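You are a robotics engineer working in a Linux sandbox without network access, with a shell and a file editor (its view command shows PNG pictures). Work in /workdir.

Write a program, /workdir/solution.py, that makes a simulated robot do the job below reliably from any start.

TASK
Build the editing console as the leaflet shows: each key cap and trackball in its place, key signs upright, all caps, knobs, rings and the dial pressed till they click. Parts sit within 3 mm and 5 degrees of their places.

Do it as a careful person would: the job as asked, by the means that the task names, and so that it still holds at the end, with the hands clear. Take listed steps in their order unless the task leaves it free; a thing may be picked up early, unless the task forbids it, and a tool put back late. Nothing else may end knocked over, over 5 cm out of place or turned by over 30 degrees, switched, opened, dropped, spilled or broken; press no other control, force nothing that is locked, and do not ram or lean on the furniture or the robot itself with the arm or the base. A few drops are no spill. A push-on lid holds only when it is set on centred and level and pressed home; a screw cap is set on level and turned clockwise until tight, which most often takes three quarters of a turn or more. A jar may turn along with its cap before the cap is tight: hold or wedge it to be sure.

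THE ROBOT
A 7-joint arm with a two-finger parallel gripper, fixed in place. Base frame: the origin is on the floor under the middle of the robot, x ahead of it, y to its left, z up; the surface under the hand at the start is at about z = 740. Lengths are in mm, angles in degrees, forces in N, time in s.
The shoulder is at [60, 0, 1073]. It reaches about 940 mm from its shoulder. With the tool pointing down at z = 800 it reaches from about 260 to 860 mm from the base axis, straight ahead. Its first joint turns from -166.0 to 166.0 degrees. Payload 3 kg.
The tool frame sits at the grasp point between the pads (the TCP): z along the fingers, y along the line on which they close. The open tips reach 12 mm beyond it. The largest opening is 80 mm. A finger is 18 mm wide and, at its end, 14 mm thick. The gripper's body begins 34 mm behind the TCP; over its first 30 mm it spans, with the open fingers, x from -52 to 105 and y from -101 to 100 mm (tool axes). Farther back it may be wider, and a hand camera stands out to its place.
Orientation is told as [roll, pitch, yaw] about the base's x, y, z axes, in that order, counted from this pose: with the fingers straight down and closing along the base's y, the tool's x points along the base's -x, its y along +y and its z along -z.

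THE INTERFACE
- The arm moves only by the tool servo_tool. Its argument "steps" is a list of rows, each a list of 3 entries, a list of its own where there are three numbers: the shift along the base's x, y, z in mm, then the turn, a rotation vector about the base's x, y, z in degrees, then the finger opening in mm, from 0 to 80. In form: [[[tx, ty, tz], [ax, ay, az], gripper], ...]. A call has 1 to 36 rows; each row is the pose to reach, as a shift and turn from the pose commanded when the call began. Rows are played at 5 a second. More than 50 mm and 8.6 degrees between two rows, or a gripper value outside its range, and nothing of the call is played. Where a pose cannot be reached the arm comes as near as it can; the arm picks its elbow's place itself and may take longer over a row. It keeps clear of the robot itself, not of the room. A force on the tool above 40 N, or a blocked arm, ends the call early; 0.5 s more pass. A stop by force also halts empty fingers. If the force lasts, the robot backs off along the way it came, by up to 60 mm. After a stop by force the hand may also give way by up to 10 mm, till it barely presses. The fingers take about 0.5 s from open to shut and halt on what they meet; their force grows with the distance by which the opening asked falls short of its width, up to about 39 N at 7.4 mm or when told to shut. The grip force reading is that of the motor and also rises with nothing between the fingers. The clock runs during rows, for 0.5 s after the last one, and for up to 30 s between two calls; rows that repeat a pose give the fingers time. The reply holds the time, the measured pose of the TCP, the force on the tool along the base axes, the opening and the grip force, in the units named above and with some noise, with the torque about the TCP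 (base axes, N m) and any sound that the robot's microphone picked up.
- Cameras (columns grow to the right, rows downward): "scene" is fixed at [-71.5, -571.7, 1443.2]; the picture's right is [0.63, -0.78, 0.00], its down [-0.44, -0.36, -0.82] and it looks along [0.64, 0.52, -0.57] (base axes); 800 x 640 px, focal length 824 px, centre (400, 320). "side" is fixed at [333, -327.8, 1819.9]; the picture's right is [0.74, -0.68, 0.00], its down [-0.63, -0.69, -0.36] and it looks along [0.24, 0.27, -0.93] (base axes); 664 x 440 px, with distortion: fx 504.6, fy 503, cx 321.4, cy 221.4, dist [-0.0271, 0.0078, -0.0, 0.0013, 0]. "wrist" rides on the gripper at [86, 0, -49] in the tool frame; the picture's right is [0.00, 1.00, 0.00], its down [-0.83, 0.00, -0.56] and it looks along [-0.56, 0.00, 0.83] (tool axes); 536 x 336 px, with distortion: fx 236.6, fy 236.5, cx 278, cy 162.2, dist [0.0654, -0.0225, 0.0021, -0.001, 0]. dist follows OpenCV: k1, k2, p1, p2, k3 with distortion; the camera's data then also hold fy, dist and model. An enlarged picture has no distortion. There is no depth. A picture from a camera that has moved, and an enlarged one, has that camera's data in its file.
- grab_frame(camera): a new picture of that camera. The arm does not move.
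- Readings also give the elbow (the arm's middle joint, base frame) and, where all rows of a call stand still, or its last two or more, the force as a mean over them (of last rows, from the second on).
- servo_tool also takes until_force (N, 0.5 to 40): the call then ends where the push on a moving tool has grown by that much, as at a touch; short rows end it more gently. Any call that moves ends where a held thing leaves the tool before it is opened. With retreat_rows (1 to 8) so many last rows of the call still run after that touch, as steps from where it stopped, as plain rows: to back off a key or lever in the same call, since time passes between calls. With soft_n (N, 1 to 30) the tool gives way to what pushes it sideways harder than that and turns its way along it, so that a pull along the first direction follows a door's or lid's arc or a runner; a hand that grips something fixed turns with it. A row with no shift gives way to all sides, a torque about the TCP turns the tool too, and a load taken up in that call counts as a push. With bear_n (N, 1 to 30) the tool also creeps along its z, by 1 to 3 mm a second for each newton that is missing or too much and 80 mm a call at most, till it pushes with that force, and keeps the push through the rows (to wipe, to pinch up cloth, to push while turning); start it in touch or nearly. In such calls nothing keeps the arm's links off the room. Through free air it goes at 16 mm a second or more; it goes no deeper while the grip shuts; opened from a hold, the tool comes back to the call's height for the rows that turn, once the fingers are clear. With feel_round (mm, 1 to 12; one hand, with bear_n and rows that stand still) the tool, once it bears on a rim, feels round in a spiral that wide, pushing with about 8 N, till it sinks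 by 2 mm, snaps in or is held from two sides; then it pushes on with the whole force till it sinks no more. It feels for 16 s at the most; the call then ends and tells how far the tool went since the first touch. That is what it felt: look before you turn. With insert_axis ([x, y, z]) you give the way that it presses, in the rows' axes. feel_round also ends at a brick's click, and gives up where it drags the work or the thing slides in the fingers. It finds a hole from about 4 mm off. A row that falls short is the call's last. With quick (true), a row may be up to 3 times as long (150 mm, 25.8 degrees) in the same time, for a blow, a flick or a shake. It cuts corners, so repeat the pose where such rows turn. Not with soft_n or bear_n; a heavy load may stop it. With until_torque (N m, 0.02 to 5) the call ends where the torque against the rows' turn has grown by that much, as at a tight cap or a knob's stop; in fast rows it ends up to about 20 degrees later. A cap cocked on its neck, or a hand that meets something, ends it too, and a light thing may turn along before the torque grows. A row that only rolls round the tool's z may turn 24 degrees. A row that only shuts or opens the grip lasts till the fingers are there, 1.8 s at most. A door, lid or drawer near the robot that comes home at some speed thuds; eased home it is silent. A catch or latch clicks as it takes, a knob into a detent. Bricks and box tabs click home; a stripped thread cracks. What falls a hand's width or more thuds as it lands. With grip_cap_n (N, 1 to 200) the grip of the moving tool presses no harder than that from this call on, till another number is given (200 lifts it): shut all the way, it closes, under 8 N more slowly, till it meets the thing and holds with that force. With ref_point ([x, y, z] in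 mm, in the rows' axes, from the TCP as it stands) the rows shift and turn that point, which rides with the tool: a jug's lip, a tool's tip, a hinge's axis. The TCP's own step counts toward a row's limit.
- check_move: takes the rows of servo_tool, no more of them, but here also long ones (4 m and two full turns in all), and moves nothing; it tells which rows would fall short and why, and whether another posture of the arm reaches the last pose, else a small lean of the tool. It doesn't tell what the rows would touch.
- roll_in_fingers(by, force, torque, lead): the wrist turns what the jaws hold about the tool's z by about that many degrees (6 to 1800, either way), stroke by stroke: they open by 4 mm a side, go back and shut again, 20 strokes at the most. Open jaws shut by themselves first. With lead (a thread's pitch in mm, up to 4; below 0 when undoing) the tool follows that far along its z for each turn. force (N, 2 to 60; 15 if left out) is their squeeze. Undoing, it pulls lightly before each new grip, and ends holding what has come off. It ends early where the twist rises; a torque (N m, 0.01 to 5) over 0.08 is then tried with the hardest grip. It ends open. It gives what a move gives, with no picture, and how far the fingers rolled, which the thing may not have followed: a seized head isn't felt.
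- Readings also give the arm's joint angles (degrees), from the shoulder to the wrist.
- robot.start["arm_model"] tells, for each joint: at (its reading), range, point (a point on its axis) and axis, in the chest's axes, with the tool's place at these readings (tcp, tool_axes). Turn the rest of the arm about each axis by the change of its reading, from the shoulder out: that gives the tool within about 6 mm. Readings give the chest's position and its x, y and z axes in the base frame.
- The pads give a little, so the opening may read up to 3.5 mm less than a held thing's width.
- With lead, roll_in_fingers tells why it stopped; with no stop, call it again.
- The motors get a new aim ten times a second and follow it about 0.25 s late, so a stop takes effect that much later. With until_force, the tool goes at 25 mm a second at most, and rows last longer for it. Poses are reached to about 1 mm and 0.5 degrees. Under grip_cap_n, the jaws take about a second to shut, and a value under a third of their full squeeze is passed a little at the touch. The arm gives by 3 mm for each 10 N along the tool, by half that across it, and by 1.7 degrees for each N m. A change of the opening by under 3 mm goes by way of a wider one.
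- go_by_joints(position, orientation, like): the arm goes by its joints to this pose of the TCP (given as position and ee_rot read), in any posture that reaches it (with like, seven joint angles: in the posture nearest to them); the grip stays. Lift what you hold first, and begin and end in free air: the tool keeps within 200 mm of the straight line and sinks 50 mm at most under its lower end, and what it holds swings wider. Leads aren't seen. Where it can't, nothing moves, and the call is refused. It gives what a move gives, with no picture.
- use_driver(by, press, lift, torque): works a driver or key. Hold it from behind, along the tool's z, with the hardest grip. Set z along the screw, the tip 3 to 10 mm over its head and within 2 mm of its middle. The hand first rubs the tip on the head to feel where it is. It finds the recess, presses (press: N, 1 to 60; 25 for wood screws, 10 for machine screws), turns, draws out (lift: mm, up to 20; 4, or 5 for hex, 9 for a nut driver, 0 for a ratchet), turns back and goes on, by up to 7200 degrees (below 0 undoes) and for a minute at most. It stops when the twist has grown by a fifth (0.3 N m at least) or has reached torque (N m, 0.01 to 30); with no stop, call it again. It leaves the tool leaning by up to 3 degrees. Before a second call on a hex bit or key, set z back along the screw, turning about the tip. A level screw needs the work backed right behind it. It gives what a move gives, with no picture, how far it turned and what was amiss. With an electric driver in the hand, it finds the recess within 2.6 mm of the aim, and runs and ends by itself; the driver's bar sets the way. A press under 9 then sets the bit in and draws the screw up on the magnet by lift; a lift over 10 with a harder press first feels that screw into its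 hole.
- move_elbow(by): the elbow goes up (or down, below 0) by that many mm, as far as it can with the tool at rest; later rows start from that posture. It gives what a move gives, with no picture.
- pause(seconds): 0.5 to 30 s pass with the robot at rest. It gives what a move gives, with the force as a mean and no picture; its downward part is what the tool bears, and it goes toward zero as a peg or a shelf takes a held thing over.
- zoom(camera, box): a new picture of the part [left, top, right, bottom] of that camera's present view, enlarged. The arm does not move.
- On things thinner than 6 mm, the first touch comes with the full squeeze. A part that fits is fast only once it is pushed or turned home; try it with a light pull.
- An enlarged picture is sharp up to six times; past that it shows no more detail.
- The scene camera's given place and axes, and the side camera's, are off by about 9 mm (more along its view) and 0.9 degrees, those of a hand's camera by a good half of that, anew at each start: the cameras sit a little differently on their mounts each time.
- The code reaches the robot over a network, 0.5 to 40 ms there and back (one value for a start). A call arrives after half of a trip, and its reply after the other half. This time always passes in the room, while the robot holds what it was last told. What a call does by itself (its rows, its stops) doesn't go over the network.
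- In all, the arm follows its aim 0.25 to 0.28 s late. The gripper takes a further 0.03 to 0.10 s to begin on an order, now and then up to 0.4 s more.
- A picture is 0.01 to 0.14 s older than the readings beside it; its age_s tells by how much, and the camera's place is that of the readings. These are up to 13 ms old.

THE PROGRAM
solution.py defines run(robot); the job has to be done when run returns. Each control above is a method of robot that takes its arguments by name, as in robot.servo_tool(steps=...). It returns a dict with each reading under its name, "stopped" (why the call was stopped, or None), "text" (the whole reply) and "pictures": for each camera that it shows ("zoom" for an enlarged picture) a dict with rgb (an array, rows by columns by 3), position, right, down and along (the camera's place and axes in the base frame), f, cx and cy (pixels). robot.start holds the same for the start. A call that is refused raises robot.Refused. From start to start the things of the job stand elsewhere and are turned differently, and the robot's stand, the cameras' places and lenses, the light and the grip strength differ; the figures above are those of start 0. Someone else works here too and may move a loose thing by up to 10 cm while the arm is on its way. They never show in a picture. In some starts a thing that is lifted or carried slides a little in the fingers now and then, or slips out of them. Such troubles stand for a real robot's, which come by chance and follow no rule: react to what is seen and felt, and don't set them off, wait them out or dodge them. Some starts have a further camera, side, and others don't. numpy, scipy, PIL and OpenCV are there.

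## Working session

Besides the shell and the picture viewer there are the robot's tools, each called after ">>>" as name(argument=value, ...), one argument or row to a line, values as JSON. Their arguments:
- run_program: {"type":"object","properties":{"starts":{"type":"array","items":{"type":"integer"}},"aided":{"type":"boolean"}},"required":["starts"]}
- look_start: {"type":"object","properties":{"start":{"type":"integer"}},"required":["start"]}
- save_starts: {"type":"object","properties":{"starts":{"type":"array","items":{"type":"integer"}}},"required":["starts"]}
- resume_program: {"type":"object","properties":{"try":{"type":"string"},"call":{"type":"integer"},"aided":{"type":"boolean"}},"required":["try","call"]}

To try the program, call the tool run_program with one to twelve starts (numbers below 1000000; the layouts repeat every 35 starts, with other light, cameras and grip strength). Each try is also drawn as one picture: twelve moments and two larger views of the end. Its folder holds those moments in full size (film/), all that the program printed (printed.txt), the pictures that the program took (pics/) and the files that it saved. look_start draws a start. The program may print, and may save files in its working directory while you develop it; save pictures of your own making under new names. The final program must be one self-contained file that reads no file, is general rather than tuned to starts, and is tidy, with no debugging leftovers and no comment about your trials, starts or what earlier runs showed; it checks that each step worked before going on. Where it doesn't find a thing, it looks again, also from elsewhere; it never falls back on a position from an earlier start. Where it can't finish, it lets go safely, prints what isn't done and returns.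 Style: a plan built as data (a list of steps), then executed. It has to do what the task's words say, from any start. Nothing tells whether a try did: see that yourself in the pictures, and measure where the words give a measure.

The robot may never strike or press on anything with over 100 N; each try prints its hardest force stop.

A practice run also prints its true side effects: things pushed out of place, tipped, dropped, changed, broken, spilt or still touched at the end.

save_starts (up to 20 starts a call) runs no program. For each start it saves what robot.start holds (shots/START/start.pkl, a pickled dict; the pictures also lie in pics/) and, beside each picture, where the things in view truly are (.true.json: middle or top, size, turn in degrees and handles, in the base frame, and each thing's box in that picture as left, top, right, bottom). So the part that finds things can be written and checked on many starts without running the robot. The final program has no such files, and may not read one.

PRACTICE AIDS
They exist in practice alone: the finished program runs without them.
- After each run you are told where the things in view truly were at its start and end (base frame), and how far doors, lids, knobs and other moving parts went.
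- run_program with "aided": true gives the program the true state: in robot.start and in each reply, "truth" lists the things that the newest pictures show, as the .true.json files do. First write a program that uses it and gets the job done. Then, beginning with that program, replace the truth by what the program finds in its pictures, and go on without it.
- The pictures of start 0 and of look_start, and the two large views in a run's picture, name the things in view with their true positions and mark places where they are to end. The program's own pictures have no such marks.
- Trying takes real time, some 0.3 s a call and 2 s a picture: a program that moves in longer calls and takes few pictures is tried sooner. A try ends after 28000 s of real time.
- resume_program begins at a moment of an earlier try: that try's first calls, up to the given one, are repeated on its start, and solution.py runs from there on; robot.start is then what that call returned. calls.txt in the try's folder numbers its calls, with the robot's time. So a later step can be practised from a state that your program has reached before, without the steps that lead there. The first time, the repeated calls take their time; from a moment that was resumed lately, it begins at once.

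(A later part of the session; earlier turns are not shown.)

```bash
cd /workdir && sed -n 1460,1920p solution.py
```

```text
    def ways(self, goal, opening, load):
        """Yields waypoints through free air to the goal, for a hand with a load of points."""
        start = self.arm.pose
        middle = 0.15 * self.shoulder
        for roundabout, height in itertools.product((False, True), (86.0, 110.0, 150.0, 220.0, 320.0)):
            ends = [shifted(pose, max(0.0, height - pose[2, 3]) * UP) for pose in (start, goal)]
            stops = [pose_of((*middle[:2], pose[2, 3]), pose[:3, :3]) for pose in ends if roundabout]
            way = [ends[0], *stops, ends[1]]
            poses = [pose for a, b in itertools.pairwise(way) for pose in self.arm.between(a, b, 25.0)]
            slack = min(0.0, self.room(start, opening, ROOMY), self.room(goal, opening, ROOMY)) * (height > 300.0)
            if all(self.arm.spare_reach(pose) > -5.0 and self.room(pose, opening, ROOMY) >= slack
                   and self.obstacles.clearance(apply(pose, load), 8.0) >= 8.0 for pose in poses):
                yield way[int(start[2, 3] >= height):] + [goal] * int(goal[2, 3] < height)


# ---------------------------------------------------------------- moving about and looking

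CUBE = np.array(list(itertools.product((-1.0, 1.0), repeat=3)))
MAIN_AREAS = [(x, x + 185.0, y, y + 280.0) for k, x in enumerate((-300.0, -115.0, 70.0))
              for y in (-420.0, -140.0, 140.0)[::(-1) ** k]]
OUTER_AREAS = [(255.0, 400.0, 270.0, 470.0), (-300.0, -115.0, 420.0, 660.0), (-115.0, 70.0, 400.0, 480.0),
               (70.0, 255.0, 400.0, 480.0), *((-410.0, -300.0, y, y + 280.0) for y in (-420.0, -140.0, 140.0))]
ALL_AREAS = MAIN_AREAS + OUTER_AREAS
HALF_AREAS = [(x0, x1, *ys) for x0, x1, y0, y1 in ALL_AREAS for ys in itertools.pairwise((y0, (y0 + y1) / 2, y1))]
SURVEY_HEIGHT = 390.0
BALL_STRIDE = 14.0  # a ball is carried slowly, so that it would not roll far if it fell


class Scout:
    """Takes the hand about the bench and keeps track of the parts."""

    def __init__(self, arm, camera):
        self.arm, self.camera = arm, camera
        self.parts = []
        self.last_seen = {}
        self.drift = np.eye(4)  # how far the console has slid on the bench

    @property
    def wanted(self):
        """The names of the parts that are yet to be fitted."""
        return Counter(step.part for step in PLAN) - Counter(part.name for part in self.parts if part.fitted)

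    def planner(self, *spared):
        return Planner(self.arm, Obstacles([part for part in self.parts if part not in spared], self.drift))

    def travel(self, goal, opening=None, load=None, then=()):
        """Goes to a pose, if a way leads there and on to the further poses. Returns whether it went."""
        opening = self.arm.opening if opening is None else opening
        skin = load.skin if load else np.zeros((1, 3))
        stride = BALL_STRIDE if load and load.shape is BALL else Arm.ROW_SHIFT
        self.arm.untwist()
        planner = self.planner()
        for way in itertools.islice(planner.ways(goal, round(max(opening, self.arm.width)), skin), 0, 8, 5):
            poses = self.arm.through([*way, *then])
            easy = all(pose[2, 2] < -0.96 and self.arm.strain(pose) < 3.0 for pose in poses)
            if easy or self.arm.reaches(poses):
                self.arm.opening = opening
                arrived = self.arm.move(*way, stride=stride)
                self.arm.raise_elbow()
                return arrived
        return False

    def view(self, points):
        """A view of the points that knows what the fingers and the large things hide."""
        middle = self.arm.width / 2 + 12.0
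        fingers = [(self.arm.pose @ pose_of((0.0, y, -14.0)), np.array((9.5, 10.2, 26.5))) for y in (-middle, middle)]
        return self.camera.view(points, fingers + SCREENS)

    def look(self, place, radius, dislike):
        """A close view of a place, from the direction that is least disliked and quickly reached."""
        planner, start = self.planner(), self.arm.pose
        sideways = np.cross(unit((place - planner.shoulder) * (1, 1, 0)), UP)
        rays = [turn((side, -slant, 0.0)) @ UP for side in (-28.0, 0.0, 28.0) for slant in (12.0, 26.0, 40.0)]
        choices = []
        for swing, lean in itertools.product(range(-300, 301, 30), (0.0, 20.0, 35.0)):
            rotation = tool_rotation(planner.yaw + swing, lean * sideways)
            if abs(self.arm.yaw_of(pose_of(place, rotation)) - planner.yaw - swing) > 1.0:
                continue
            for ray, distance in itertools.product(rays, (200.0, 260.0, 330.0)):
                direction = -rotation @ ray
                tool = self.camera.tool_pose(place + distance * direction, rotation)
                effort = max(abs(swing) / 8.0, length(tool[:3, 3] - start[:3, 3]) / 45.0)
                effort += self.arm.strain(tool) + 0.2 * lean
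                choices.append((effort + 0.07 * distance + dislike(direction), tool, direction))
        for _, tool, direction in sorted(choices, key=lambda choice: choice[0]):
            sight = place + np.arange(45.0, 200.0, 15.0)[:, None] * direction
            if (tool[2, 3] >= HOVER and self.arm.spare_reach(tool) > 10.0 and BARE_BENCH.clearance(sight, 15.0) >= 15.0
                    and planner.room(tool, 80.0, ROOMY) >= 0.0 and self.travel(tool, 80.0)):
                return self.view(place + 0.8 * radius * CUBE)
        raise Trouble("the camera cannot get a view of the place")

    def look_twice(self, place, radius):
        first = self.look(place, radius, lambda direction: 0.3 * abs(angle_between(direction, UP) - 38.0))
        return [first, self.look(place, radius, lambda direction: 0.05 * angle_between(direction, UP)
                                 + 0.5 * max(0.0, 48.0 - angle_between(direction, first.eye - place)))]

    def survey(self, area, sought=None, height=SURVEY_HEIGHT):
        """Looks at a rectangle of the bench from two sides and brings the list of parts in it up to date."""
        x0, x1, y0, y1 = area
        middle = np.array(((x0 + x1) / 2, (y0 + y1) / 2, 15.0))
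        views = []
        for side in sorted((-135.0, 135.0), key=lambda y: abs(middle[1] + y - self.arm.pose[1, 3])):
            eye = np.array((0.8 * middle[0] - 100.0, 0.95 * middle[1] + side, height))
            outward = unit((eye - self.arm.shoulder) * (1, 1, 0))
            for shift in sorted(range(-300, 301, 20), key=abs):
                pitch = 24.0 - heading((height - 10.0, middle[0] - eye[0] - shift * outward[0]))
                tool = self.camera.tool_pose(eye + shift * outward, tool_rotation(0.0, (0.0, pitch, 0.0)))
                if self.arm.spare_reach(tool) > 10.0 and self.travel(tool, 80.0):
                    views.append(self.view(grid((x0 - 28.0, x1 + 28.0), (y0 - 28.0, y1 + 28.0), 15.0)))
                    break
        if len(views) < 2:
            return
        obstacles = Obstacles([part for part in self.parts if part.fitted], self.drift)
        spotted = [thing for thing in spot_parts(views, area, obstacles, sought and PARTS[sought][0])
                   if sought in thing.misfits or not within(CONSOLE, thing.place)]
        kept = [part for part in self.parts if part.fitted or not within(area, part.place)
                or (part.name and min(support(part.shape, part.pose, view) for view in views) > 0.3)]
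        self.parts = []
        for thing in sorted(kept + spotted, reverse=True, key=lambda t: (t.fitted, bool(t.name), credit(t))):
            rival = next((other for other in self.parts if overlap(thing, other)), None)
            if thing.fitted or rival is None:
                self.parts.append(thing)
            elif not rival.name:
                rival.misfits = {name: misfit + 1.0 for name, misfit in thing.misfits.items()} | rival.misfits

    def examine(self, thing, sought=""):
        """Looks closely at a supposed part. Returns the part that is there, named and measured, or None."""
        reach = thing.shape.span + 12.0
        views = self.look_twice(thing.place, reach)
        self.parts.remove(thing)
        obstacles = Obstacles([part for part in self.parts if part.name and not overlap(part, thing)], self.drift)
        part = recognise(thing, views, obstacles, self.wanted)
        if part is None:
            return None
        part.name = sought
        sure = identify(part, views, self.wanted)
        for face in (part.pose[:3, 2], -part.pose[:3, 2]):
            if not sure and face[2] > -0.6:
                views.append(self.look(part.place, reach, lambda direction: 0.6 * angle_between(direction, face)))
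                part.pose = (pin_down(part, views, obstacles) or part).pose
                sure = identify(part, views, self.wanted)
        if not (sure or abs(part.pose[2, 2]) < 0.6 or part.support > 0.7) or part.misfits[part.name] > 3.0:
            return None
        self.note(part)
        return part

    def note(self, part):
        self.parts = [other for other in self.parts if other.fitted or not overlap(part, other)] + [part]
        self.last_seen[part.name] = part.place

    def glance(self, part):
        """The part as one view from where the hand is shows it near its supposed pose, or None."""
        view = self.view(part.place + (part.shape.span + 6.0) * CUBE)
        seen = fit(part.shape, part.pose, [view], reaches=(2.0, 1.5, 1.0, 0.7, 0.5),
                   freedom=(1, 1, 0, 0, 0, part.shape is not BALL))
        if seen.support < 0.35 or length(seen.place - part.place) > 2.5:
            return None
        seen.name = part.name
        identify(seen, [view], self.wanted)
        return seen

    def sits_at(self, part, step, high=2.0):
        """Whether the step's part is centred on its place, the right way round, and at most so high above it."""
        pose = inverse(self.drift @ pose_of(step.place)) @ part.pose
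        return (part.name == step.part and length(pose[:2, 3]) < 2.5 and -2.5 < pose[2, 3] < high
                and (part.shape is BALL or pose[2, 2] > 0.98)
                and (part.shape is not CAP or abs(heading(pose[:, 0])) < 4.0))

    def track_console(self):
        view = self.look(COLOUR_BARS.mean(axis=0), 115.0, lambda direction: angle_between(direction, (-0.3, 0.0, 1.0)))
        drift = console_drift(view, self.drift)
        if drift is not None:
            for part in self.parts:
                if within(CONSOLE, part.place):
                    part.pose = drift @ inverse(self.drift) @ part.pose
            self.drift = drift

    def search(self, name, areas, thorough):
        """Surveys areas and examines suspects, outward from where the part was last seen, until it turns up."""
        cleared = []
        while True:
            loose = [part for part in self.parts if not part.fitted and part not in cleared]
            suspects = [part for part in loose if part.name in ("", name) and part.misfits.get(name, 9.0) < 3.0]
            if name not in self.last_seen:
                likeliest = max(suspects, key=lambda part: credit(part) - 0.2 * part.misfits[name], default=None)
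                self.last_seen[name] = likeliest.place if likeliest else np.array((600.0, 600.0, 0.0))
            near = self.last_seen[name][:2]
            leads = [(length(near - part.place[:2]), part) for part in (loose if thorough else suspects)]
            leads += [(length(near - np.clip(near, area[::2], area[1::2])) + 100.0, area) for area in areas]
            if not leads:
                return None
            lead = min(leads, key=lambda entry: entry[0])[1]
            if lead in areas:
                areas = [area for area in areas if area != lead]
                self.survey(lead, name, height=290.0 if thorough else SURVEY_HEIGHT)
            elif (part := self.examine(lead, name)) and part.name == name:
                return part
            else:
                cleared.append(part)

    def find(self, name):
        """The loose part of this name, freshly measured."""
        part = self.search(name, ALL_AREAS, thorough=False) or self.search(name, HALF_AREAS, thorough=True)
        if part is None:
            raise Missing(f"the {name} was not found")
        self.parts = [other for other in self.parts if other.name or not within(CONSOLE, other.place)]
        return part


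# ---------------------------------------------------------------- handling parts

APPROACH = 32.0  # the last stretch down to a part or a place, which the hand covers slowly
TOUCH = 5.0
TRIES = 12


def same_pose(one, other):
    return length(one[:3, 3] - other[:3, 3]) < 8.0 and length(turn_vector(one[:3, :3] @ other[:3, :3].T)) < 14.0


class Fitter:
    """Picks parts up, sets them down and fits them."""

    def __init__(self, scout):
        self.scout, self.arm = scout, scout.arm
        self.load = None  # the part in the fingers, with its pose in the tool frame
        self.square = False  # whether the load is held by its flanks
        self.failed_grasps = []
        self.doubted = np.zeros(3)  # a place where a part was missed at a glance, and was then looked at again
        self.console_shaken = False
        self.pressed = []  # the parts that have clicked into place, each with its step

    @property
    def clicked(self):
        """Whether there is a click for the part in work, besides one for each part before it."""
        return self.arm.clicks > len(self.pressed)

    def withdraw(self):
        pose = self.arm.pose
        if pose[2, 3] < HOVER:
            self.arm.move(backed_off(pose, max(HOVER + 3.0 - pose[2, 3], APPROACH)))

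    def let_go(self, gap):
        """Opens the fingers and rises."""
        part, self.load = self.load, None
        part.pose = self.arm.pose @ part.pose
        self.scout.note(part)
        self.arm.grip(max(self.arm.width + 1.0, part.shape.width * self.square) + gap, rise=1.0)
        self.withdraw()

    def approach(self, part, place):
        """Brings the open hand over the part. Returns the grasp, or None if the hand has room for none."""
        for grasp in self.scout.planner(part).grasps(part, place):
            if not any(same_pose(grasp.tool, tool) for tool in self.failed_grasps):
                if self.scout.travel(backed_off(grasp.tool, APPROACH), grasp.opening, then=[grasp.tool]):
                    return grasp
                self.failed_grasps.append(grasp.tool)
        return None

    def pick_up(self, part, place=None):
        """Takes the part, in a way that serves the place if it can. Returns False if there is no room to take it."""
        grasp = self.approach(part, place)
        if grasp is None:
            return False
        self.arm.settle(backed_off(grasp.tool, 23.0))
        if length(part.place - self.doubted) > 3.0 and self.scout.glance(part) is None:
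            self.doubted = part.place
            raise Trouble(f"the {part.name} has moved")
        self.failed_grasps.append(grasp.tool)
        if self.arm.feel(grasp.tool, force=TOUCH) and length(self.arm.pose[:3, 3] - grasp.tool[:3, 3]) > 3.0:
            raise Trouble(f"the hand met something above the {part.name}")
        self.arm.grip(0.0)
        if not 8.0 < self.arm.width < grasp.opening - 2.0:
            self.arm.grip(grasp.opening)
            raise Trouble(f"the fingers did not get hold of the {part.name}")
        self.failed_grasps.pop()
        self.scout.parts.remove(part)
        part.pose = pose_of(apply(inverse(self.arm.pose), part.place) * (1, 0, 1), grasp.held[:3, :3])
        self.load, self.square = part, grasp.square
        return True

    def measure_load(self):
        load = self.load
        if self.arm.width < 8.0:
            raise Trouble(f"the {load.name} has slipped out of the fingers")
        self.square = self.square and -4.8 < self.arm.width - load.shape.width < 1.5
        if self.square:
            view = self.scout.view(apply(self.arm.pose, load.place + (load.shape.span + 4.0) * CUBE))
            load.pose = pose_in_hand(load, view.seen_from(self.arm.pose))

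    def set_aside(self, away_from=None):
        """Sets the load down on a free spot, as nearly upright as the hand can lean."""
        planner, load, start = self.scout.planner(), self.load, self.arm.pose
        pitch = landing(load.pose if self.square else inverse(start))[0]
        for spot in planner.free_spots(load.shape, start[:3, 3], away_from):
            for tool in planner.set_downs(load, pitch, round(self.arm.width + 12.0), spot)[:2]:
                if self.scout.travel(shifted(tool, 20.0 * UP), load=load, then=[tool]):
                    if not self.arm.feel(shifted(tool, 3.0 * UP), force=4.0):
                        self.arm.feel(shifted(tool, -2.0 * UP), force=3.0, stride=0.8)
                    self.let_go(9.0)
                    load.pose = shifted(load.pose, (spot[2] - load.skin[:, 2].min()) * UP)
                    return
        raise Trouble(f"there is no room to set the {load.name} down")

    def make_room(self, part):
        """Checks on the parts round one that cannot be taken, and moves the nearest of them away."""
        others = [other for other in self.scout.parts if other is not part and not other.fitted]
        for other in sorted(others, key=lambda other: other.distance(part.skin).min()):
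            if other.distance(part.skin).min() > 110.0:
                break
            if other not in self.scout.parts or (other := self.scout.examine(other)) is None:
                return
            if self.pick_up(other):
                self.set_aside(away_from=part.place)
                return
        self.failed_grasps.clear()
        raise Trouble(f"the hand cannot get at the {part.name}")

    def press(self, force):
        """Bears down, then eases off gently: a hand that springs back would pull the part off again."""
        self.arm.bear(force, 7)
        self.arm.bear(3.0, 3)

    def hover(self, step):
        """Brings the load over its place. Returns the tool pose that seats it, or None if the hold does not serve."""
        load, planner = self.load, self.scout.planner()
        tool = planner.seating(load.shape, load.pose, step.aim) if self.square else None
        if tool is None or not self.scout.travel(shifted(tool, APPROACH * UP), load=load, then=[tool]):
            return None
        self.measure_load()
        tool = self.scout.planner().seating(load.shape, load.pose, step.aim) if self.square else None
        if tool is not None and not same_pose(self.arm.pose, shifted(tool, APPROACH * UP)):
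            self.arm.move(shifted(tool, APPROACH * UP))
        return tool

    def insert(self, step):
        """Puts the load into its place and presses it. Returns whether it went in."""
        arm = self.arm
        if (tool := self.hover(step)) is None:
            return False
        arm.settle(shifted(tool, 15.0 * UP))
        arm.clicks = min(arm.clicks, len(self.pressed))
        arm.feel(shifted(tool, -3.0 * UP * bool(step.push)), force=TOUCH, stride=3.0)
        if not step.push:
            return arm.pose[2, 3] < tool[2, 3] + 8.0
        if arm.pose[2, 3] > tool[2, 3] + 2.8:
            self.console_shaken = True
            arm.bear(9.0, 2, feel_round=4.0)
        if self.clicked or arm.pose[2, 3] < tool[2, 3] + 4.5:
            self.press(step.push)
        return self.clicked or arm.pose[2, 3] < tool[2, 3] + 2.8

    def press_on(self, part, step):
        """Presses on a part with the fingertips. Returns whether it is as deep as only a click takes it."""
        opening = 42.0 if part.shape in RINGS else 0.0
        planner = self.scout.planner(part)
        top = apply(self.scout.drift, step.place) + (part.shape.height / 2 + 12.0) * UP
        tools = [pose_of(top, tool_rotation(yaw)) for yaw in range(0, 360, 30)]
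        for tool in sorted(tools, key=lambda tool: planner.awkwardness(tool, opening) + planner.turning(tool)):
            if self.scout.travel(shifted(tool, APPROACH * UP), opening, then=[tool]):
                self.arm.settle(shifted(tool, 15.0 * UP))
                self.console_shaken = True
                if self.arm.feel(shifted(tool, -4.0 * UP), force=TOUCH, stride=3.0):
                    self.press(step.push + 8.0)
                depth = tool[2, 3] - self.arm.pose[2, 3]
                self.withdraw()
                return -0.8 < depth < 2.0
        return False

    def press_home(self, part, step):
        """Presses a part that sits on its place. If it is home and a click is still missing, that is another part's."""
        if self.press_on(part, step):
            for other, its_step in sorted(self.pressed, key=lambda entry: length(entry[0].place - part.place)):
                if not self.clicked:
                    self.press_on(other, its_step)
            self.arm.clicks = len(self.pressed) + 1

    def attempt(self, step):
        """Brings a step nearer to its end. Returns whether it is done."""
        scout = self.scout
        if self.console_shaken:
            self.console_shaken = False
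            scout.track_console()
        part = scout.find(step.part)
        if scout.sits_at(part, step, high=12.0 if step.push else 2.0):
            if step.push and not (self.clicked and scout.sits_at(part, step)):
                self.press_home(part, step)
                return False
        elif not self.pick_up(part, step.aim):
            self.make_room(part)
            return False
        elif not self.insert(step):
            self.set_aside()
            return False
        else:
            self.let_go(5.0)
            part.pose = scout.drift @ pose_of(step.place)
            seen = scout.glance(part)
            self.console_shaken |= seen is None or length(seen.place - part.place) > (0.9 if step.push else 2.0)
            if not (seen and scout.sits_at(seen, step) and (self.clicked or not step.push)):
                return False
        part.pose, part.fitted = scout.drift @ pose_of(step.place), True
        if step.push:
            self.pressed.append((part, step))
        return True

    def recover(self):
        """Leaves the hand empty and above the parts, whatever went wrong."""
        if self.load and self.arm.width > 8.0:
            with contextlib.suppress(Trouble):
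                self.withdraw()
                self.set_aside()
        if self.load and self.arm.width > 8.0:
            self.arm.feel(shifted(self.arm.pose, -self.arm.pose[2, 3] * UP), force=4.0)
            self.let_go(9.0)
        if self.load:
            self.scout.last_seen[self.load.name], self.load = self.arm.pose[:3, 3], None
        self.withdraw()

    def carry_out(self, step):
        reason = f"the {step.part} would not go into its place"
        for _ in range(TRIES):
            try:
                if self.attempt(step):
                    del self.scout.last_seen[step.part]
                    return
            except Missing:
                raise
            except Trouble as trouble:
                reason = str(trouble)
                self.recover()
        raise Trouble(reason)


def run(robot):
    cv2.setNumThreads(1)
    arm = Arm(robot)
    scout = Scout(arm, HandCamera(arm))
    fitter = Fitter(scout)
    waiting = list(PLAN)
    try:
        find_console(arm, scout.camera)
        for area in MAIN_AREAS:
            scout.survey(area)
        while waiting:
            fitter.carry_out(waiting[0])
            waiting.pop(0)
    except (Trouble, robot.Refused) as trouble:
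        print(f"Stopped: {trouble}. Not fitted: {', '.join(step.part for step in waiting)}.")
    else:
        print("The console is built.")
    with contextlib.suppress(Trouble, robot.Refused):
        fitter.recover()
        arm.move(shifted(arm.pose, max(0.0, 220.0 - arm.pose[2, 3]) * UP))
```

```bash
cd /workdir && cp solution.py /tmp/final_C.py && rm -rf /tmp/src_C && cp -r src /tmp/src_C && md5sum solution.py; ls runs | sed 's/.*start//' | sort -n | uniq | tail -5
```

```text
651c3e220c1398c2ca138ca762dafeeb  solution.py
170
171
172
173
174
```

>>> run_program(
  starts=[168,200,201,202,203,204,205,206,207,208,209,210],
)

```text
start 168: the program ran to its end; ended at 667 s after 511 calls; force stops 0; side effects: none; picture: runs/041_start168/film.png
truly, at the start (base frame, mm): black trackball middle [481.0, -180.0, 757.0], turned -149.0 degrees; grey trackball middle [664.0, -505.0, 757.0], turned 180.0 degrees; white trackball middle [508.0, -291.0, 757.0], turned 62.0 degrees; green key cap middle [741.0, 165.0, 755.0], turned -10.0 degrees; red key cap middle [479.0, -85.0, 746.0], turned -81.0 degrees; yellow key cap middle [765.0, 87.0, 755.0], turned -80.0 degrees; blue key cap middle [490.0, 41.0, 746.0], turned 123.0 degrees; purple key cap middle [778.0, 203.0, 755.0], turned -50.0 degrees; brown key cap middle [496.0, 104.0, 746.0], turned -56.0 degrees; orange key cap middle [824.0, -203.0, 755.0], turned -45.0 degrees; white key cap middle [577.0, 151.0, 755.0], turned -51.0 degrees; teal key cap middle [802.0, -5.0, 755.0], turned 137.0 degrees; pink key cap middle [505.0, -8.0, 746.0], turned -15.0 degrees; silver ball ring middle [741.0, -494.0, 753.0], turned 99.0 degrees; silver ball ring middle [429.0, -312.0,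 747.0], turned -159.0 degrees; silver ball ring middle [826.0, -383.0, 756.0], turned -162.0 degrees
truly, at the end (base frame, mm): black trackball middle [613.0, -13.0, 784.0], turned -145.0 degrees; grey trackball middle [613.0, -87.0, 784.0], turned 180.0 degrees; white trackball middle [613.0, -161.0, 784.0], turned 61.0 degrees; green key cap middle [732.0, 5.0, 788.0], turned -91.0 degrees; red key cap middle [732.0, -31.0, 788.0], turned -90.0 degrees; yellow key cap middle [732.0, -67.0, 788.0], turned -91.0 degrees; blue key cap middle [732.0, -103.0, 788.0], turned -91.0 degrees; purple key cap middle [732.0, -139.0, 787.0], turned -90.0 degrees; brown key cap middle [690.0, 5.0, 788.0], turned -90.0 degrees; orange key cap middle [690.0, -31.0, 788.0], turned -90.0 degrees; white key cap middle [690.0, -67.0, 788.0], turned -90.0 degrees; teal key cap middle [690.0, -103.0, 788.0], turned -90.0 degrees; pink key cap middle [690.0, -139.0, 788.0], turned -91.0 degrees; silver ball ring middle [613.0, -161.0, 785.0], turned 99.0 degrees; silver ball ring middle [613.0, -87.0, 785.0], turned -159.0 degrees; silver ball ring middle [613.0, -13.0, 785.0], turned -170.0 degrees
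The console is built.

start 200: the program ran to its end; ended at 660 s after 477 calls; force stops 0; side effects: none; picture: runs/041_start200/film.png
truly, at the start (base frame, mm): black trackball middle [681.0, -338.0, 766.0], turned -14.0 degrees; grey trackball middle [735.0, -295.0, 766.0], turned 90.0 degrees; white trackball middle [490.0, -447.0, 757.0], turned -59.0 degrees; green key cap middle [795.0, 75.0, 755.0], turned -78.0 degrees; red key cap middle [704.0, 168.0, 755.0], turned 66.0 degrees; yellow key cap middle [468.0, 175.0, 746.0], turned -75.0 degrees; blue key cap middle [816.0, 189.0, 755.0], turned 19.0 degrees; purple key cap middle [786.0, -135.0, 755.0], turned 2.0 degrees; brown key cap middle [651.0, 189.0, 755.0], turned 120.0 degrees; orange key cap middle [533.0, 1.0, 746.0], turned -20.0 degrees; white key cap middle [523.0, 252.0, 746.0], turned 157.0 degrees; teal key cap middle [642.0, 241.0, 755.0], turned 21.0 degrees; pink key cap middle [486.0, 89.0, 746.0], turned 152.0 degrees; silver ball ring middle [540.0, -364.0, 753.0], turned -47.0 degrees; silver ball ring middle [689.0, -412.0, 756.0], turned -24.0 degrees; silver ball ring middle [809.0, -379.0, 756.0], turned -3.0 degrees
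truly, at the end (base frame, mm): black trackball middle [616.0, 37.0, 784.0], turned -11.0 degrees; grey trackball middle [616.0, -37.0, 784.0], turned 95.0 degrees; white trackball middle [617.0, -112.0, 784.0], turned -59.0 degrees; green key cap middle [735.0, 55.0, 788.0], turned -90.0 degrees; red key cap middle [735.0, 19.0, 788.0], turned -90.0 degrees; yellow key cap middle [735.0, -17.0, 788.0], turned -90.0 degrees; blue key cap middle [736.0, -53.0, 788.0], turned -89.0 degrees; purple key cap middle [736.0, -89.0, 788.0], turned -91.0 degrees; brown key cap middle [693.0, 55.0, 788.0], turned -89.0 degrees; orange key cap middle [693.0, 19.0, 788.0], turned -91.0 degrees; white key cap middle [693.0, -17.0, 788.0], turned -90.0 degrees; teal key cap middle [694.0, -53.0, 788.0], turned -90.0 degrees; pink key cap middle [694.0, -89.0, 788.0], turned -90.0 degrees; silver ball ring middle [617.0, -112.0, 785.0], turned -46.0 degrees; silver ball ring middle [616.0, 36.0, 785.0], turned -24.0 degrees; silver ball ring middle [616.0, -38.0, 785.0], turned -18.0 degrees
The console is built.

start 201: the program ran to its end; ended at 813 s after 611 calls; force stops 0; side effects: none; picture: runs/041_start201/film.png
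truly, at the start (base frame, mm): black trackball middle [750.0, -234.0, 766.0], turned 86.0 degrees; grey trackball middle [871.0, -185.0, 766.0], turned -177.0 degrees; white trackball middle [545.0, -121.0, 757.0], turned -156.0 degrees; green key cap middle [674.0, 299.0, 755.0], turned -137.0 degrees; red key cap middle [867.0, 14.0, 755.0], turned -108.0 degrees; yellow key cap middle [661.0, 163.0, 755.0], turned -155.0 degrees; blue key cap middle [581.0, -63.0, 746.0], turned -158.0 degrees; purple key cap middle [887.0, 76.0, 755.0], turned 157.0 degrees; brown key cap middle [560.0, 155.0, 746.0], turned 11.0 degrees; orange key cap middle [583.0, 237.0, 750.0], turned -111.0 degrees; white key cap middle [526.0, 11.0, 746.0], turned -81.0 degrees; teal key cap middle [661.0, 212.0, 755.0], turned 154.0 degrees; pink key cap middle [540.0, 84.0, 746.0], turned -95.0 degrees; silver ball ring middle [597.0, -373.0, 753.0], turned -64.0 degrees; silver ball ring middle [748.0, -428.0, 747.0], turned -96.0 degrees; silver ball ring middle [852.0, -376.0, 756.0], turned -97.0 degrees
truly, at the end (base frame, mm): black trackball middle [668.0, 87.0, 784.0], turned 86.0 degrees; grey trackball middle [668.0, 13.0, 784.0], turned -177.0 degrees; white trackball middle [668.0, -61.0, 784.0], turned -148.0 degrees; green key cap middle [787.0, 105.0, 788.0], turned -90.0 degrees; red key cap middle [787.0, 69.0, 788.0], turned -90.0 degrees; yellow key cap middle [787.0, 33.0, 788.0], turned -90.0 degrees; blue key cap middle [787.0, -3.0, 788.0], turned -89.0 degrees; purple key cap middle [787.0, -39.0, 788.0], turned -89.0 degrees; brown key cap middle [745.0, 105.0, 788.0], turned -91.0 degrees; orange key cap middle [745.0, 69.0, 788.0], turned -90.0 degrees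; white key cap middle [745.0, 33.0, 788.0], turned -90.0 degrees; teal key cap middle [745.0, -3.0, 788.0], turned -90.0 degrees; pink key cap middle [745.0, -39.0, 788.0], turned -89.0 degrees; silver ball ring middle [668.0, 87.0, 785.0], turned -65.0 degrees; silver ball ring middle [668.0, 13.0, 785.0], turned -97.0 degrees; silver ball ring middle [668.0, -61.0, 785.0], turned -171.0 degrees
The console is built.

start 202: the program ran to its end; ended at 712 s after 510 calls; force stops 0; side effects: none; picture: runs/041_start202/film.png
truly, at the start (base frame, mm): black trackball middle [461.0, -406.0, 757.0], turned 33.0 degrees; grey trackball middle [712.0, -421.0, 757.0], turned 115.0 degrees; white trackball middle [396.0, -173.0, 757.0], turned -30.0 degrees; green key cap middle [399.0, 339.0, 746.0], turned -52.0 degrees; red key cap middle [439.0, 131.0, 746.0], turned 93.0 degrees; yellow key cap middle [699.0, 189.0, 755.0], turned 9.0 degrees; blue key cap middle [727.0, 293.0, 755.0], turned -125.0 degrees; purple key cap middle [634.0, 260.0, 755.0], turned -109.0 degrees; brown key cap middle [759.0, 95.0, 755.0], turned -94.0 degrees; orange key cap middle [453.0, 35.0, 746.0], turned -114.0 degrees; white key cap middle [643.0, 158.0, 755.0], turned -93.0 degrees; teal key cap middle [390.0, 147.0, 746.0], turned 0.0 degrees; pink key cap middle [646.0, 329.0, 751.0], turned -89.0 degrees; silver ball ring middle [772.0, -251.0, 756.0], turned -127.0 degrees; silver ball ring middle [645.0, -330.0, 756.0], turned -90.0 degrees; silver ball ring middle [740.0, -330.0, 756.0], turned -90.0 degrees
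truly, at the end (base frame, mm): black trackball middle [567.0, 87.0, 784.0], turned 33.0 degrees; grey trackball middle [567.0, 13.0, 784.0], turned 115.0 degrees; white trackball middle [567.0, -61.0, 784.0], turned -30.0 degrees; green key cap middle [686.0, 105.0, 788.0], turned -90.0 degrees; red key cap middle [686.0, 69.0, 788.0], turned -90.0 degrees; yellow key cap middle [686.0, 33.0, 788.0], turned -90.0 degrees; blue key cap middle [686.0, -3.0, 788.0], turned -90.0 degrees; purple key cap middle [686.0, -39.0, 788.0], turned -90.0 degrees; brown key cap middle [644.0, 105.0, 788.0], turned -90.0 degrees; orange key cap middle [644.0, 69.0, 788.0], turned -90.0 degrees; white key cap middle [644.0, 33.0, 788.0], turned -90.0 degrees; teal key cap middle [644.0, -3.0, 788.0], turned -90.0 degrees; pink key cap middle [644.0, -39.0, 788.0], turned -90.0 degrees; silver ball ring middle [567.0, 87.0, 785.0], turned -128.0 degrees; silver ball ring middle [567.0, -61.0, 785.0], turned -90.0 degrees; silver ball ring middle [567.0, 13.0, 785.0], turned -90.0 degrees
The console is built.

start 203: the program ran to its end; ended at 636 s after 481 calls; force stops 0; side effects: none; picture: runs/041_start203/film.png
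truly, at the start (base frame, mm): black trackball middle [481.0, -180.0, 757.0], turned -149.0 degrees; grey trackball middle [663.0, -505.0, 757.0], turned 180.0 degrees; white trackball middle [508.0, -292.0, 757.0], turned 62.0 degrees; green key cap middle [741.0, 165.0, 755.0], turned -10.0 degrees; red key cap middle [479.0, -85.0, 746.0], turned -81.0 degrees; yellow key cap middle [765.0, 87.0, 755.0], turned -80.0 degrees; blue key cap middle [490.0, 41.0, 746.0], turned 123.0 degrees; purple key cap middle [778.0, 203.0, 755.0], turned -50.0 degrees; brown key cap middle [496.0, 104.0, 746.0], turned -56.0 degrees; orange key cap middle [824.0, -203.0, 755.0], turned -46.0 degrees; white key cap middle [577.0, 151.0, 755.0], turned -51.0 degrees; teal key cap middle [802.0, -5.0, 755.0], turned 137.0 degrees; pink key cap middle [505.0, -8.0, 746.0], turned -15.0 degrees; silver ball ring middle [741.0, -494.0, 753.0], turned 99.0 degrees; silver ball ring middle [429.0, -312.0, 747.0], turned -159.0 degrees; silver ball ring middle [826.0, -383.0, 756.0], turned -162.0 degrees
truly, at the end (base frame, mm): black trackball middle [617.0, -14.0, 784.0], turned -149.0 degrees; grey trackball middle [617.0, -88.0, 784.0], turned 179.0 degrees; white trackball middle [617.0, -161.0, 784.0], turned 61.0 degrees; green key cap middle [736.0, 5.0, 788.0], turned -91.0 degrees; red key cap middle [736.0, -31.0, 788.0], turned -89.0 degrees; yellow key cap middle [736.0, -67.0, 788.0], turned -90.0 degrees; blue key cap middle [736.0, -103.0, 788.0], turned -90.0 degrees; purple key cap middle [736.0, -139.0, 788.0], turned -90.0 degrees; brown key cap middle [694.0, 5.0, 788.0], turned -90.0 degrees; orange key cap middle [694.0, -31.0, 788.0], turned -90.0 degrees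; white key cap middle [694.0, -67.0, 788.0], turned -90.0 degrees; teal key cap middle [694.0, -103.0, 788.0], turned -93.0 degrees; pink key cap middle [694.0, -139.0, 788.0], turned -90.0 degrees; silver ball ring middle [618.0, -161.0, 785.0], turned 99.0 degrees; silver ball ring middle [617.0, -87.0, 785.0], turned -159.0 degrees; silver ball ring middle [617.0, -13.0, 785.0], turned -162.0 degrees
The console is built.

start 204: the program ran to its end; ended at 870 s after 610 calls; force stops 0; side effects: none; picture: runs/041_start204/film.png
truly, at the start (base frame, mm): black trackball middle [586.0, -331.0, 766.0], turned 61.0 degrees; grey trackball middle [750.0, -409.0, 766.0], turned 84.0 degrees; white trackball middle [659.0, -353.0, 766.0], turned -119.0 degrees; green key cap middle [894.0, 254.0, 746.0], turned -96.0 degrees; red key cap middle [777.0, 24.0, 755.0], turned -158.0 degrees; yellow key cap middle [662.0, 111.0, 755.0], turned -59.0 degrees; blue key cap middle [737.0, 68.0, 755.0], turned 80.0 degrees; purple key cap middle [578.0, 158.0, 755.0], turned -35.0 degrees; brown key cap middle [847.0, 287.0, 746.0], turned -67.0 degrees; orange key cap middle [375.0, 116.0, 746.0], turned 158.0 degrees; white key cap middle [713.0, 112.0, 755.0], turned 35.0 degrees; teal key cap middle [735.0, -38.0, 755.0], turned -172.0 degrees; pink key cap middle [494.0, 285.0, 750.0], turned 106.0 degrees; silver ball ring middle [564.0, -451.0, 753.0], turned 56.0 degrees; silver ball ring middle [388.0, -246.0, 747.0], turned 7.0 degrees; silver ball ring middle [755.0, -308.0, 756.0], turned -148.0 degrees
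truly, at the end (base frame, mm): black trackball middle [567.0, 37.0, 784.0], turned 60.0 degrees; grey trackball middle [567.0, -37.0, 784.0], turned 84.0 degrees; white trackball middle [567.0, -111.0, 784.0], turned -119.0 degrees; green key cap middle [686.0, 55.0, 788.0], turned -89.0 degrees; red key cap middle [686.0, 19.0, 788.0], turned -90.0 degrees; yellow key cap middle [686.0, -17.0, 788.0], turned -89.0 degrees; blue key cap middle [686.0, -53.0, 788.0], turned -90.0 degrees; purple key cap middle [686.0, -89.0, 788.0], turned -90.0 degrees; brown key cap middle [644.0, 55.0, 788.0], turned -90.0 degrees; orange key cap middle [644.0, 19.0, 788.0], turned -90.0 degrees; white key cap middle [644.0, -17.0, 788.0], turned -90.0 degrees; teal key cap middle [644.0, -53.0, 788.0], turned -90.0 degrees; pink key cap middle [644.0, -89.0, 788.0], turned -90.0 degrees; silver ball ring middle [567.0, -111.0, 785.0], turned 56.0 degrees; silver ball ring middle [567.0, -37.0, 785.0], turned 8.0 degrees; silver ball ring middle [567.0, 37.0, 785.0], turned -147.0 degrees
The console is built.

start 205: the program ran to its end; ended at 831 s after 586 calls; force stops 1, the hardest at 40 N; side effects: none; picture: runs/041_start205/film.png
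truly, at the start (base frame, mm): black trackball middle [583.0, -237.0, 766.0], turned 76.0 degrees; grey trackball middle [660.0, -222.0, 766.0], turned 178.0 degrees; white trackball middle [450.0, -230.0, 757.0], turned 161.0 degrees; green key cap middle [737.0, -50.0, 755.0], turned 12.0 degrees; red key cap middle [496.0, 305.0, 752.0], turned 65.0 degrees; yellow key cap middle [781.0, 58.0, 755.0], turned -87.0 degrees; blue key cap middle [651.0, 218.0, 755.0], turned -167.0 degrees; purple key cap middle [723.0, 165.0, 755.0], turned -134.0 degrees; brown key cap middle [749.0, 118.0, 755.0], turned 117.0 degrees; orange key cap middle [800.0, -58.0, 753.0], turned -119.0 degrees; white key cap middle [691.0, 221.0, 755.0], turned -162.0 degrees; teal key cap middle [489.0, 245.0, 750.0], turned 72.0 degrees; pink key cap middle [543.0, 175.0, 755.0], turned 9.0 degrees; silver ball ring middle [622.0, -363.0, 756.0], turned 75.0 degrees; silver ball ring middle [401.0, -332.0, 747.0], turned 48.0 degrees; silver ball ring middle [710.0, -297.0, 756.0], turned -98.0 degrees
truly, at the end (base frame, mm): black trackball middle [569.0, 87.0, 784.0], turned 74.0 degrees; grey trackball middle [569.0, 13.0, 784.0], turned 179.0 degrees; white trackball middle [569.0, -61.0, 784.0], turned 168.0 degrees; green key cap middle [688.0, 105.0, 788.0], turned -90.0 degrees; red key cap middle [688.0, 69.0, 788.0], turned -90.0 degrees; yellow key cap middle [688.0, 33.0, 788.0], turned -90.0 degrees; blue key cap middle [688.0, -3.0, 788.0], turned -90.0 degrees; purple key cap middle [688.0, -39.0, 788.0], turned -90.0 degrees; brown key cap middle [646.0, 105.0, 788.0], turned -91.0 degrees; orange key cap middle [646.0, 69.0, 788.0], turned -90.0 degrees; white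 key cap middle [646.0, 33.0, 788.0], turned -90.0 degrees; teal key cap middle [646.0, -3.0, 788.0], turned -91.0 degrees; pink key cap middle [646.0, -39.0, 788.0], turned -91.0 degrees; silver ball ring middle [569.0, 13.0, 785.0], turned 75.0 degrees; silver ball ring middle [569.0, -61.0, 785.0], turned -10.0 degrees; silver ball ring middle [569.0, 87.0, 785.0], turned -105.0 degrees
The console is built.

start 206: the program ran to its end; ended at 713 s after 538 calls; force stops 0; side effects: none; picture: runs/041_start206/film.png
truly, at the start (base frame, mm): black trackball middle [851.0, 118.0, 757.0], turned -38.0 degrees; grey trackball middle [767.0, 25.0, 757.0], turned 133.0 degrees; white trackball middle [427.0, 258.0, 757.0], turned 134.0 degrees; green key cap middle [380.0, 489.0, 755.0], turned 27.0 degrees; red key cap middle [339.0, 440.0, 754.0], turned 88.0 degrees; yellow key cap middle [419.0, 717.0, 755.0], turned 68.0 degrees; blue key cap middle [576.0, 602.0, 755.0], turned 9.0 degrees; purple key cap middle [375.0, 623.0, 755.0], turned 169.0 degrees; brown key cap middle [378.0, 569.0, 755.0], turned 139.0 degrees; orange key cap middle [694.0, 479.0, 755.0], turned 101.0 degrees; white key cap middle [607.0, 504.0, 755.0], turned 43.0 degrees; teal key cap middle [421.0, 511.0, 755.0], turned 115.0 degrees; pink key cap middle [451.0, 622.0, 755.0], turned 0.0 degrees; silver ball ring middle [737.0, 143.0, 756.0], turned -121.0 degrees; silver ball ring middle [917.0, 180.0, 747.0], turned 135.0 degrees; silver ball ring middle [863.0, 255.0, 756.0], turned -45.0 degrees
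truly, at the end (base frame, mm): black trackball middle [446.0, 427.0, 784.0], turned -37.0 degrees; grey trackball middle [498.0, 374.0, 784.0], turned 133.0 degrees; white trackball middle [550.0, 322.0, 784.0], turned 135.0 degrees; green key cap middle [517.0, 524.0, 788.0], turned -45.0 degrees; red key cap middle [543.0, 498.0, 788.0], turned -45.0 degrees; yellow key cap middle [568.0, 473.0, 788.0], turned -46.0 degrees; blue key cap middle [593.0, 447.0, 788.0], turned -44.0 degrees; purple key cap middle [619.0, 422.0, 788.0], turned -45.0 degrees; brown key cap middle [487.0, 494.0, 788.0], turned -45.0 degrees; orange key cap middle [513.0, 469.0, 788.0], turned -46.0 degrees; white key cap middle [538.0, 443.0, 788.0], turned -45.0 degrees; teal key cap middle [564.0, 418.0, 788.0], turned -45.0 degrees; pink key cap middle [589.0, 392.0, 788.0], turned -45.0 degrees; silver ball ring middle [446.0, 427.0, 785.0], turned -119.0 degrees; silver ball ring middle [550.0, 322.0, 785.0], turned 70.0 degrees; silver ball ring middle [498.0, 375.0, 785.0], turned -45.0 degrees
The console is built.

start 207: the program ran to its end; ended at 641 s after 479 calls; force stops 0; side effects: none; picture: runs/041_start207/film.png
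truly, at the start (base frame, mm): black trackball middle [455.0, -167.0, 757.0], turned 136.0 degrees; grey trackball middle [472.0, -77.0, 757.0], turned -78.0 degrees; white trackball middle [692.0, -251.0, 766.0], turned -131.0 degrees; green key cap middle [485.0, 311.0, 746.0], turned 49.0 degrees; red key cap middle [480.0, -19.0, 746.0], turned -86.0 degrees; yellow key cap middle [878.0, 326.0, 746.0], turned 65.0 degrees; blue key cap middle [487.0, 211.0, 746.0], turned 108.0 degrees; purple key cap middle [824.0, 137.0, 755.0], turned -14.0 degrees; brown key cap middle [806.0, 272.0, 755.0], turned -77.0 degrees; orange key cap middle [489.0, 161.0, 746.0], turned 97.0 degrees; white key cap middle [611.0, 281.0, 755.0], turned -80.0 degrees; teal key cap middle [763.0, 287.0, 755.0], turned 5.0 degrees; pink key cap middle [625.0, 187.0, 755.0], turned -8.0 degrees; silver ball ring middle [594.0, -395.0, 753.0], turned 91.0 degrees; silver ball ring middle [437.0, -344.0, 747.0], turned -8.0 degrees; silver ball ring middle [821.0, -349.0, 756.0], turned 15.0 degrees
truly, at the end (base frame, mm): black trackball middle [617.0, 87.0, 784.0], turned 136.0 degrees; grey trackball middle [617.0, 13.0, 784.0], turned -78.0 degrees; white trackball middle [617.0, -61.0, 784.0], turned -133.0 degrees; green key cap middle [736.0, 105.0, 788.0], turned -91.0 degrees; red key cap middle [736.0, 69.0, 788.0], turned -90.0 degrees; yellow key cap middle [736.0, 33.0, 788.0], turned -90.0 degrees; blue key cap middle [736.0, -3.0, 787.0], turned -90.0 degrees; purple key cap middle [736.0, -39.0, 788.0], turned -89.0 degrees; brown key cap middle [694.0, 105.0, 788.0], turned -90.0 degrees; orange key cap middle [694.0, 69.0, 788.0], turned -90.0 degrees; white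 key cap middle [694.0, 33.0, 788.0], turned -90.0 degrees; teal key cap middle [694.0, -3.0, 788.0], turned -90.0 degrees; pink key cap middle [694.0, -39.0, 788.0], turned -90.0 degrees; silver ball ring middle [617.0, 13.0, 785.0], turned 90.0 degrees; silver ball ring middle [617.0, 87.0, 785.0], turned -9.0 degrees; silver ball ring middle [617.0, -61.0, 785.0], turned -1.0 degrees
The console is built.

start 208: the program ran to its end; ended at 829 s after 566 calls; force stops 0; side effects: none; picture: runs/041_start208/film.png
truly, at the start (base frame, mm): black trackball middle [127.0, -731.0, 757.0], turned -52.0 degrees; grey trackball middle [262.0, -464.0, 757.0], turned -70.0 degrees; white trackball middle [209.0, -785.0, 757.0], turned -165.0 degrees; green key cap middle [625.0, -381.0, 755.0], turned -82.0 degrees; red key cap middle [680.0, -502.0, 755.0], turned -78.0 degrees; yellow key cap middle [758.0, -349.0, 755.0], turned 140.0 degrees; blue key cap middle [419.0, -209.0, 746.0], turned -98.0 degrees; purple key cap middle [422.0, -278.0, 746.0], turned -101.0 degrees; brown key cap middle [640.0, -210.0, 755.0], turned 142.0 degrees; orange key cap middle [607.0, -179.0, 755.0], turned -55.0 degrees; white key cap middle [577.0, -341.0, 755.0], turned -81.0 degrees; teal key cap middle [606.0, -540.0, 755.0], turned 168.0 degrees; pink key cap middle [334.0, -346.0, 746.0], turned 115.0 degrees; silver ball ring middle [191.0, -697.0, 756.0], turned 43.0 degrees; silver ball ring middle [258.0, -725.0, 756.0], turned -135.0 degrees; silver ball ring middle [375.0, -774.0, 756.0], turned -20.0 degrees
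truly, at the end (base frame, mm): black trackball middle [497.0, -375.0, 784.0], turned -53.0 degrees; grey trackball middle [445.0, -427.0, 784.0], turned -70.0 degrees; white trackball middle [393.0, -480.0, 784.0], turned -159.0 degrees; green key cap middle [594.0, -446.0, 788.0], turned -136.0 degrees; red key cap middle [569.0, -471.0, 788.0], turned -136.0 degrees; yellow key cap middle [544.0, -497.0, 788.0], turned -135.0 degrees; blue key cap middle [518.0, -522.0, 788.0], turned -135.0 degrees; purple key cap middle [493.0, -548.0, 788.0], turned -135.0 degrees; brown key cap middle [565.0, -416.0, 788.0], turned -135.0 degrees; orange key cap middle [539.0, -442.0, 788.0], turned -135.0 degrees; white key cap middle [514.0, -467.0, 788.0], turned -134.0 degrees; teal key cap middle [489.0, -493.0, 788.0], turned -135.0 degrees; pink key cap middle [463.0, -518.0, 788.0], turned -135.0 degrees; silver ball ring middle [497.0, -375.0, 785.0], turned 42.0 degrees; silver ball ring middle [445.0, -427.0, 785.0], turned -119.0 degrees; silver ball ring middle [393.0, -480.0, 785.0], turned -38.0 degrees
The console is built.

start 209: the program ran to its end; ended at 910 s after 620 calls; force stops 1, the hardest at 40 N; side effects: none; picture: runs/041_start209/film.png
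truly, at the start (base frame, mm): black trackball middle [378.0, 326.0, 757.0], turned -46.0 degrees; grey trackball middle [766.0, 330.0, 757.0], turned -71.0 degrees; white trackball middle [465.0, 273.0, 757.0], turned 18.0 degrees; green key cap middle [445.0, 728.0, 755.0], turned -171.0 degrees; red key cap middle [151.0, 585.0, 746.0], turned 176.0 degrees; yellow key cap middle [304.0, 781.0, 755.0], turned 150.0 degrees; blue key cap middle [247.0, 642.0, 755.0], turned -105.0 degrees; purple key cap middle [278.0, 421.0, 746.0], turned 113.0 degrees; brown key cap middle [494.0, 631.0, 755.0], turned 74.0 degrees; orange key cap middle [263.0, 833.0, 755.0], turned 175.0 degrees; white key cap middle [270.0, 751.0, 755.0], turned 49.0 degrees; teal key cap middle [203.0, 474.0, 746.0], turned -76.0 degrees; pink key cap middle [82.0, 501.0, 746.0], turned -7.0 degrees; silver ball ring middle [649.0, 174.0, 747.0], turned 24.0 degrees; silver ball ring middle [617.0, 350.0, 756.0], turned 105.0 degrees; silver ball ring middle [678.0, 484.0, 756.0], turned -48.0 degrees
truly, at the end (base frame, mm): black trackball middle [305.0, 570.0, 784.0], turned -46.0 degrees; grey trackball middle [357.0, 517.0, 784.0], turned -71.0 degrees; white trackball middle [409.0, 464.0, 784.0], turned 16.0 degrees; green key cap middle [376.0, 666.0, 788.0], turned -45.0 degrees; red key cap middle [402.0, 641.0, 788.0], turned -45.0 degrees; yellow key cap middle [427.0, 615.0, 788.0], turned -45.0 degrees; blue key cap middle [452.0, 590.0, 788.0], turned -45.0 degrees; purple key cap middle [478.0, 564.0, 788.0], turned -45.0 degrees; brown key cap middle [346.0, 636.0, 788.0], turned -46.0 degrees; orange key cap middle [372.0, 611.0, 788.0], turned -46.0 degrees;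 white key cap middle [397.0, 585.0, 788.0], turned -45.0 degrees; teal key cap middle [423.0, 560.0, 788.0], turned -45.0 degrees; pink key cap middle [448.0, 534.0, 788.0], turned -45.0 degrees; silver ball ring middle [305.0, 569.0, 785.0], turned 25.0 degrees; silver ball ring middle [357.0, 517.0, 785.0], turned 106.0 degrees; silver ball ring middle [409.0, 464.0, 785.0], turned -18.0 degrees
The console is built.

start 210: the program ran to its end; ended at 781 s after 560 calls; force stops 0; side effects: none; picture: runs/041_start210/film.png
truly, at the start (base frame, mm): black trackball middle [674.0, -368.0, 757.0], turned 80.0 degrees; grey trackball middle [439.0, -234.0, 757.0], turned 13.0 degrees; white trackball middle [672.0, -279.0, 766.0], turned -29.0 degrees; green key cap middle [605.0, 306.0, 755.0], turned 106.0 degrees; red key cap middle [414.0, 336.0, 746.0], turned 108.0 degrees; yellow key cap middle [667.0, 225.0, 755.0], turned 65.0 degrees; blue key cap middle [632.0, 352.0, 755.0], turned 99.0 degrees; purple key cap middle [541.0, 392.0, 750.0], turned -173.0 degrees; brown key cap middle [738.0, 190.0, 755.0], turned 82.0 degrees; orange key cap middle [758.0, 349.0, 755.0], turned 165.0 degrees; white key cap middle [420.0, 116.0, 746.0], turned 67.0 degrees; teal key cap middle [767.0, 97.0, 755.0], turned 152.0 degrees; pink key cap middle [610.0, 228.0, 755.0], turned -44.0 degrees; silver ball ring middle [591.0, -350.0, 753.0], turned 96.0 degrees; silver ball ring middle [747.0, -281.0, 756.0], turned 139.0 degrees; silver ball ring middle [770.0, -175.0, 756.0], turned -22.0 degrees
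truly, at the end (base frame, mm): black trackball middle [566.0, 134.0, 784.0], turned 80.0 degrees; grey trackball middle [566.0, 60.0, 784.0], turned 11.0 degrees; white trackball middle [565.0, -14.0, 784.0], turned -29.0 degrees; green key cap middle [685.0, 152.0, 787.0], turned -90.0 degrees; red key cap middle [685.0, 116.0, 788.0], turned -89.0 degrees; yellow key cap middle [685.0, 80.0, 788.0], turned -91.0 degrees; blue key cap middle [685.0, 44.0, 788.0], turned -90.0 degrees; purple key cap middle [685.0, 8.0, 788.0], turned -90.0 degrees; brown key cap middle [643.0, 152.0, 788.0], turned -90.0 degrees; orange key cap middle [643.0, 116.0, 788.0], turned -90.0 degrees; white key cap middle [643.0, 80.0, 788.0], turned -91.0 degrees; teal key cap middle [643.0, 44.0, 788.0], turned -90.0 degrees; pink key cap middle [643.0, 8.0, 788.0], turned -90.0 degrees; silver ball ring middle [566.0, -14.0, 785.0], turned 95.0 degrees; silver ball ring middle [566.0, 134.0, 785.0], turned 138.0 degrees; silver ball ring middle [566.0, 60.0, 785.0], turned 23.0 degrees
The console is built.
```

```bash
cd /workdir && python3 endv.py 041 && ls runs/041_start205 && grep -n -i "stopp\|force" runs/041_start205/calls.txt | head -5; head -5 runs/041_start205/calls.txt
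```

```text
calls.txt
film
film.png
pics
printed.txt
solution.py
1 9.2 s servo_tool
2 9.2 s zoom
3 16.2 s servo_tool
4 16.3 s zoom
5 17.8 s servo_tool
```

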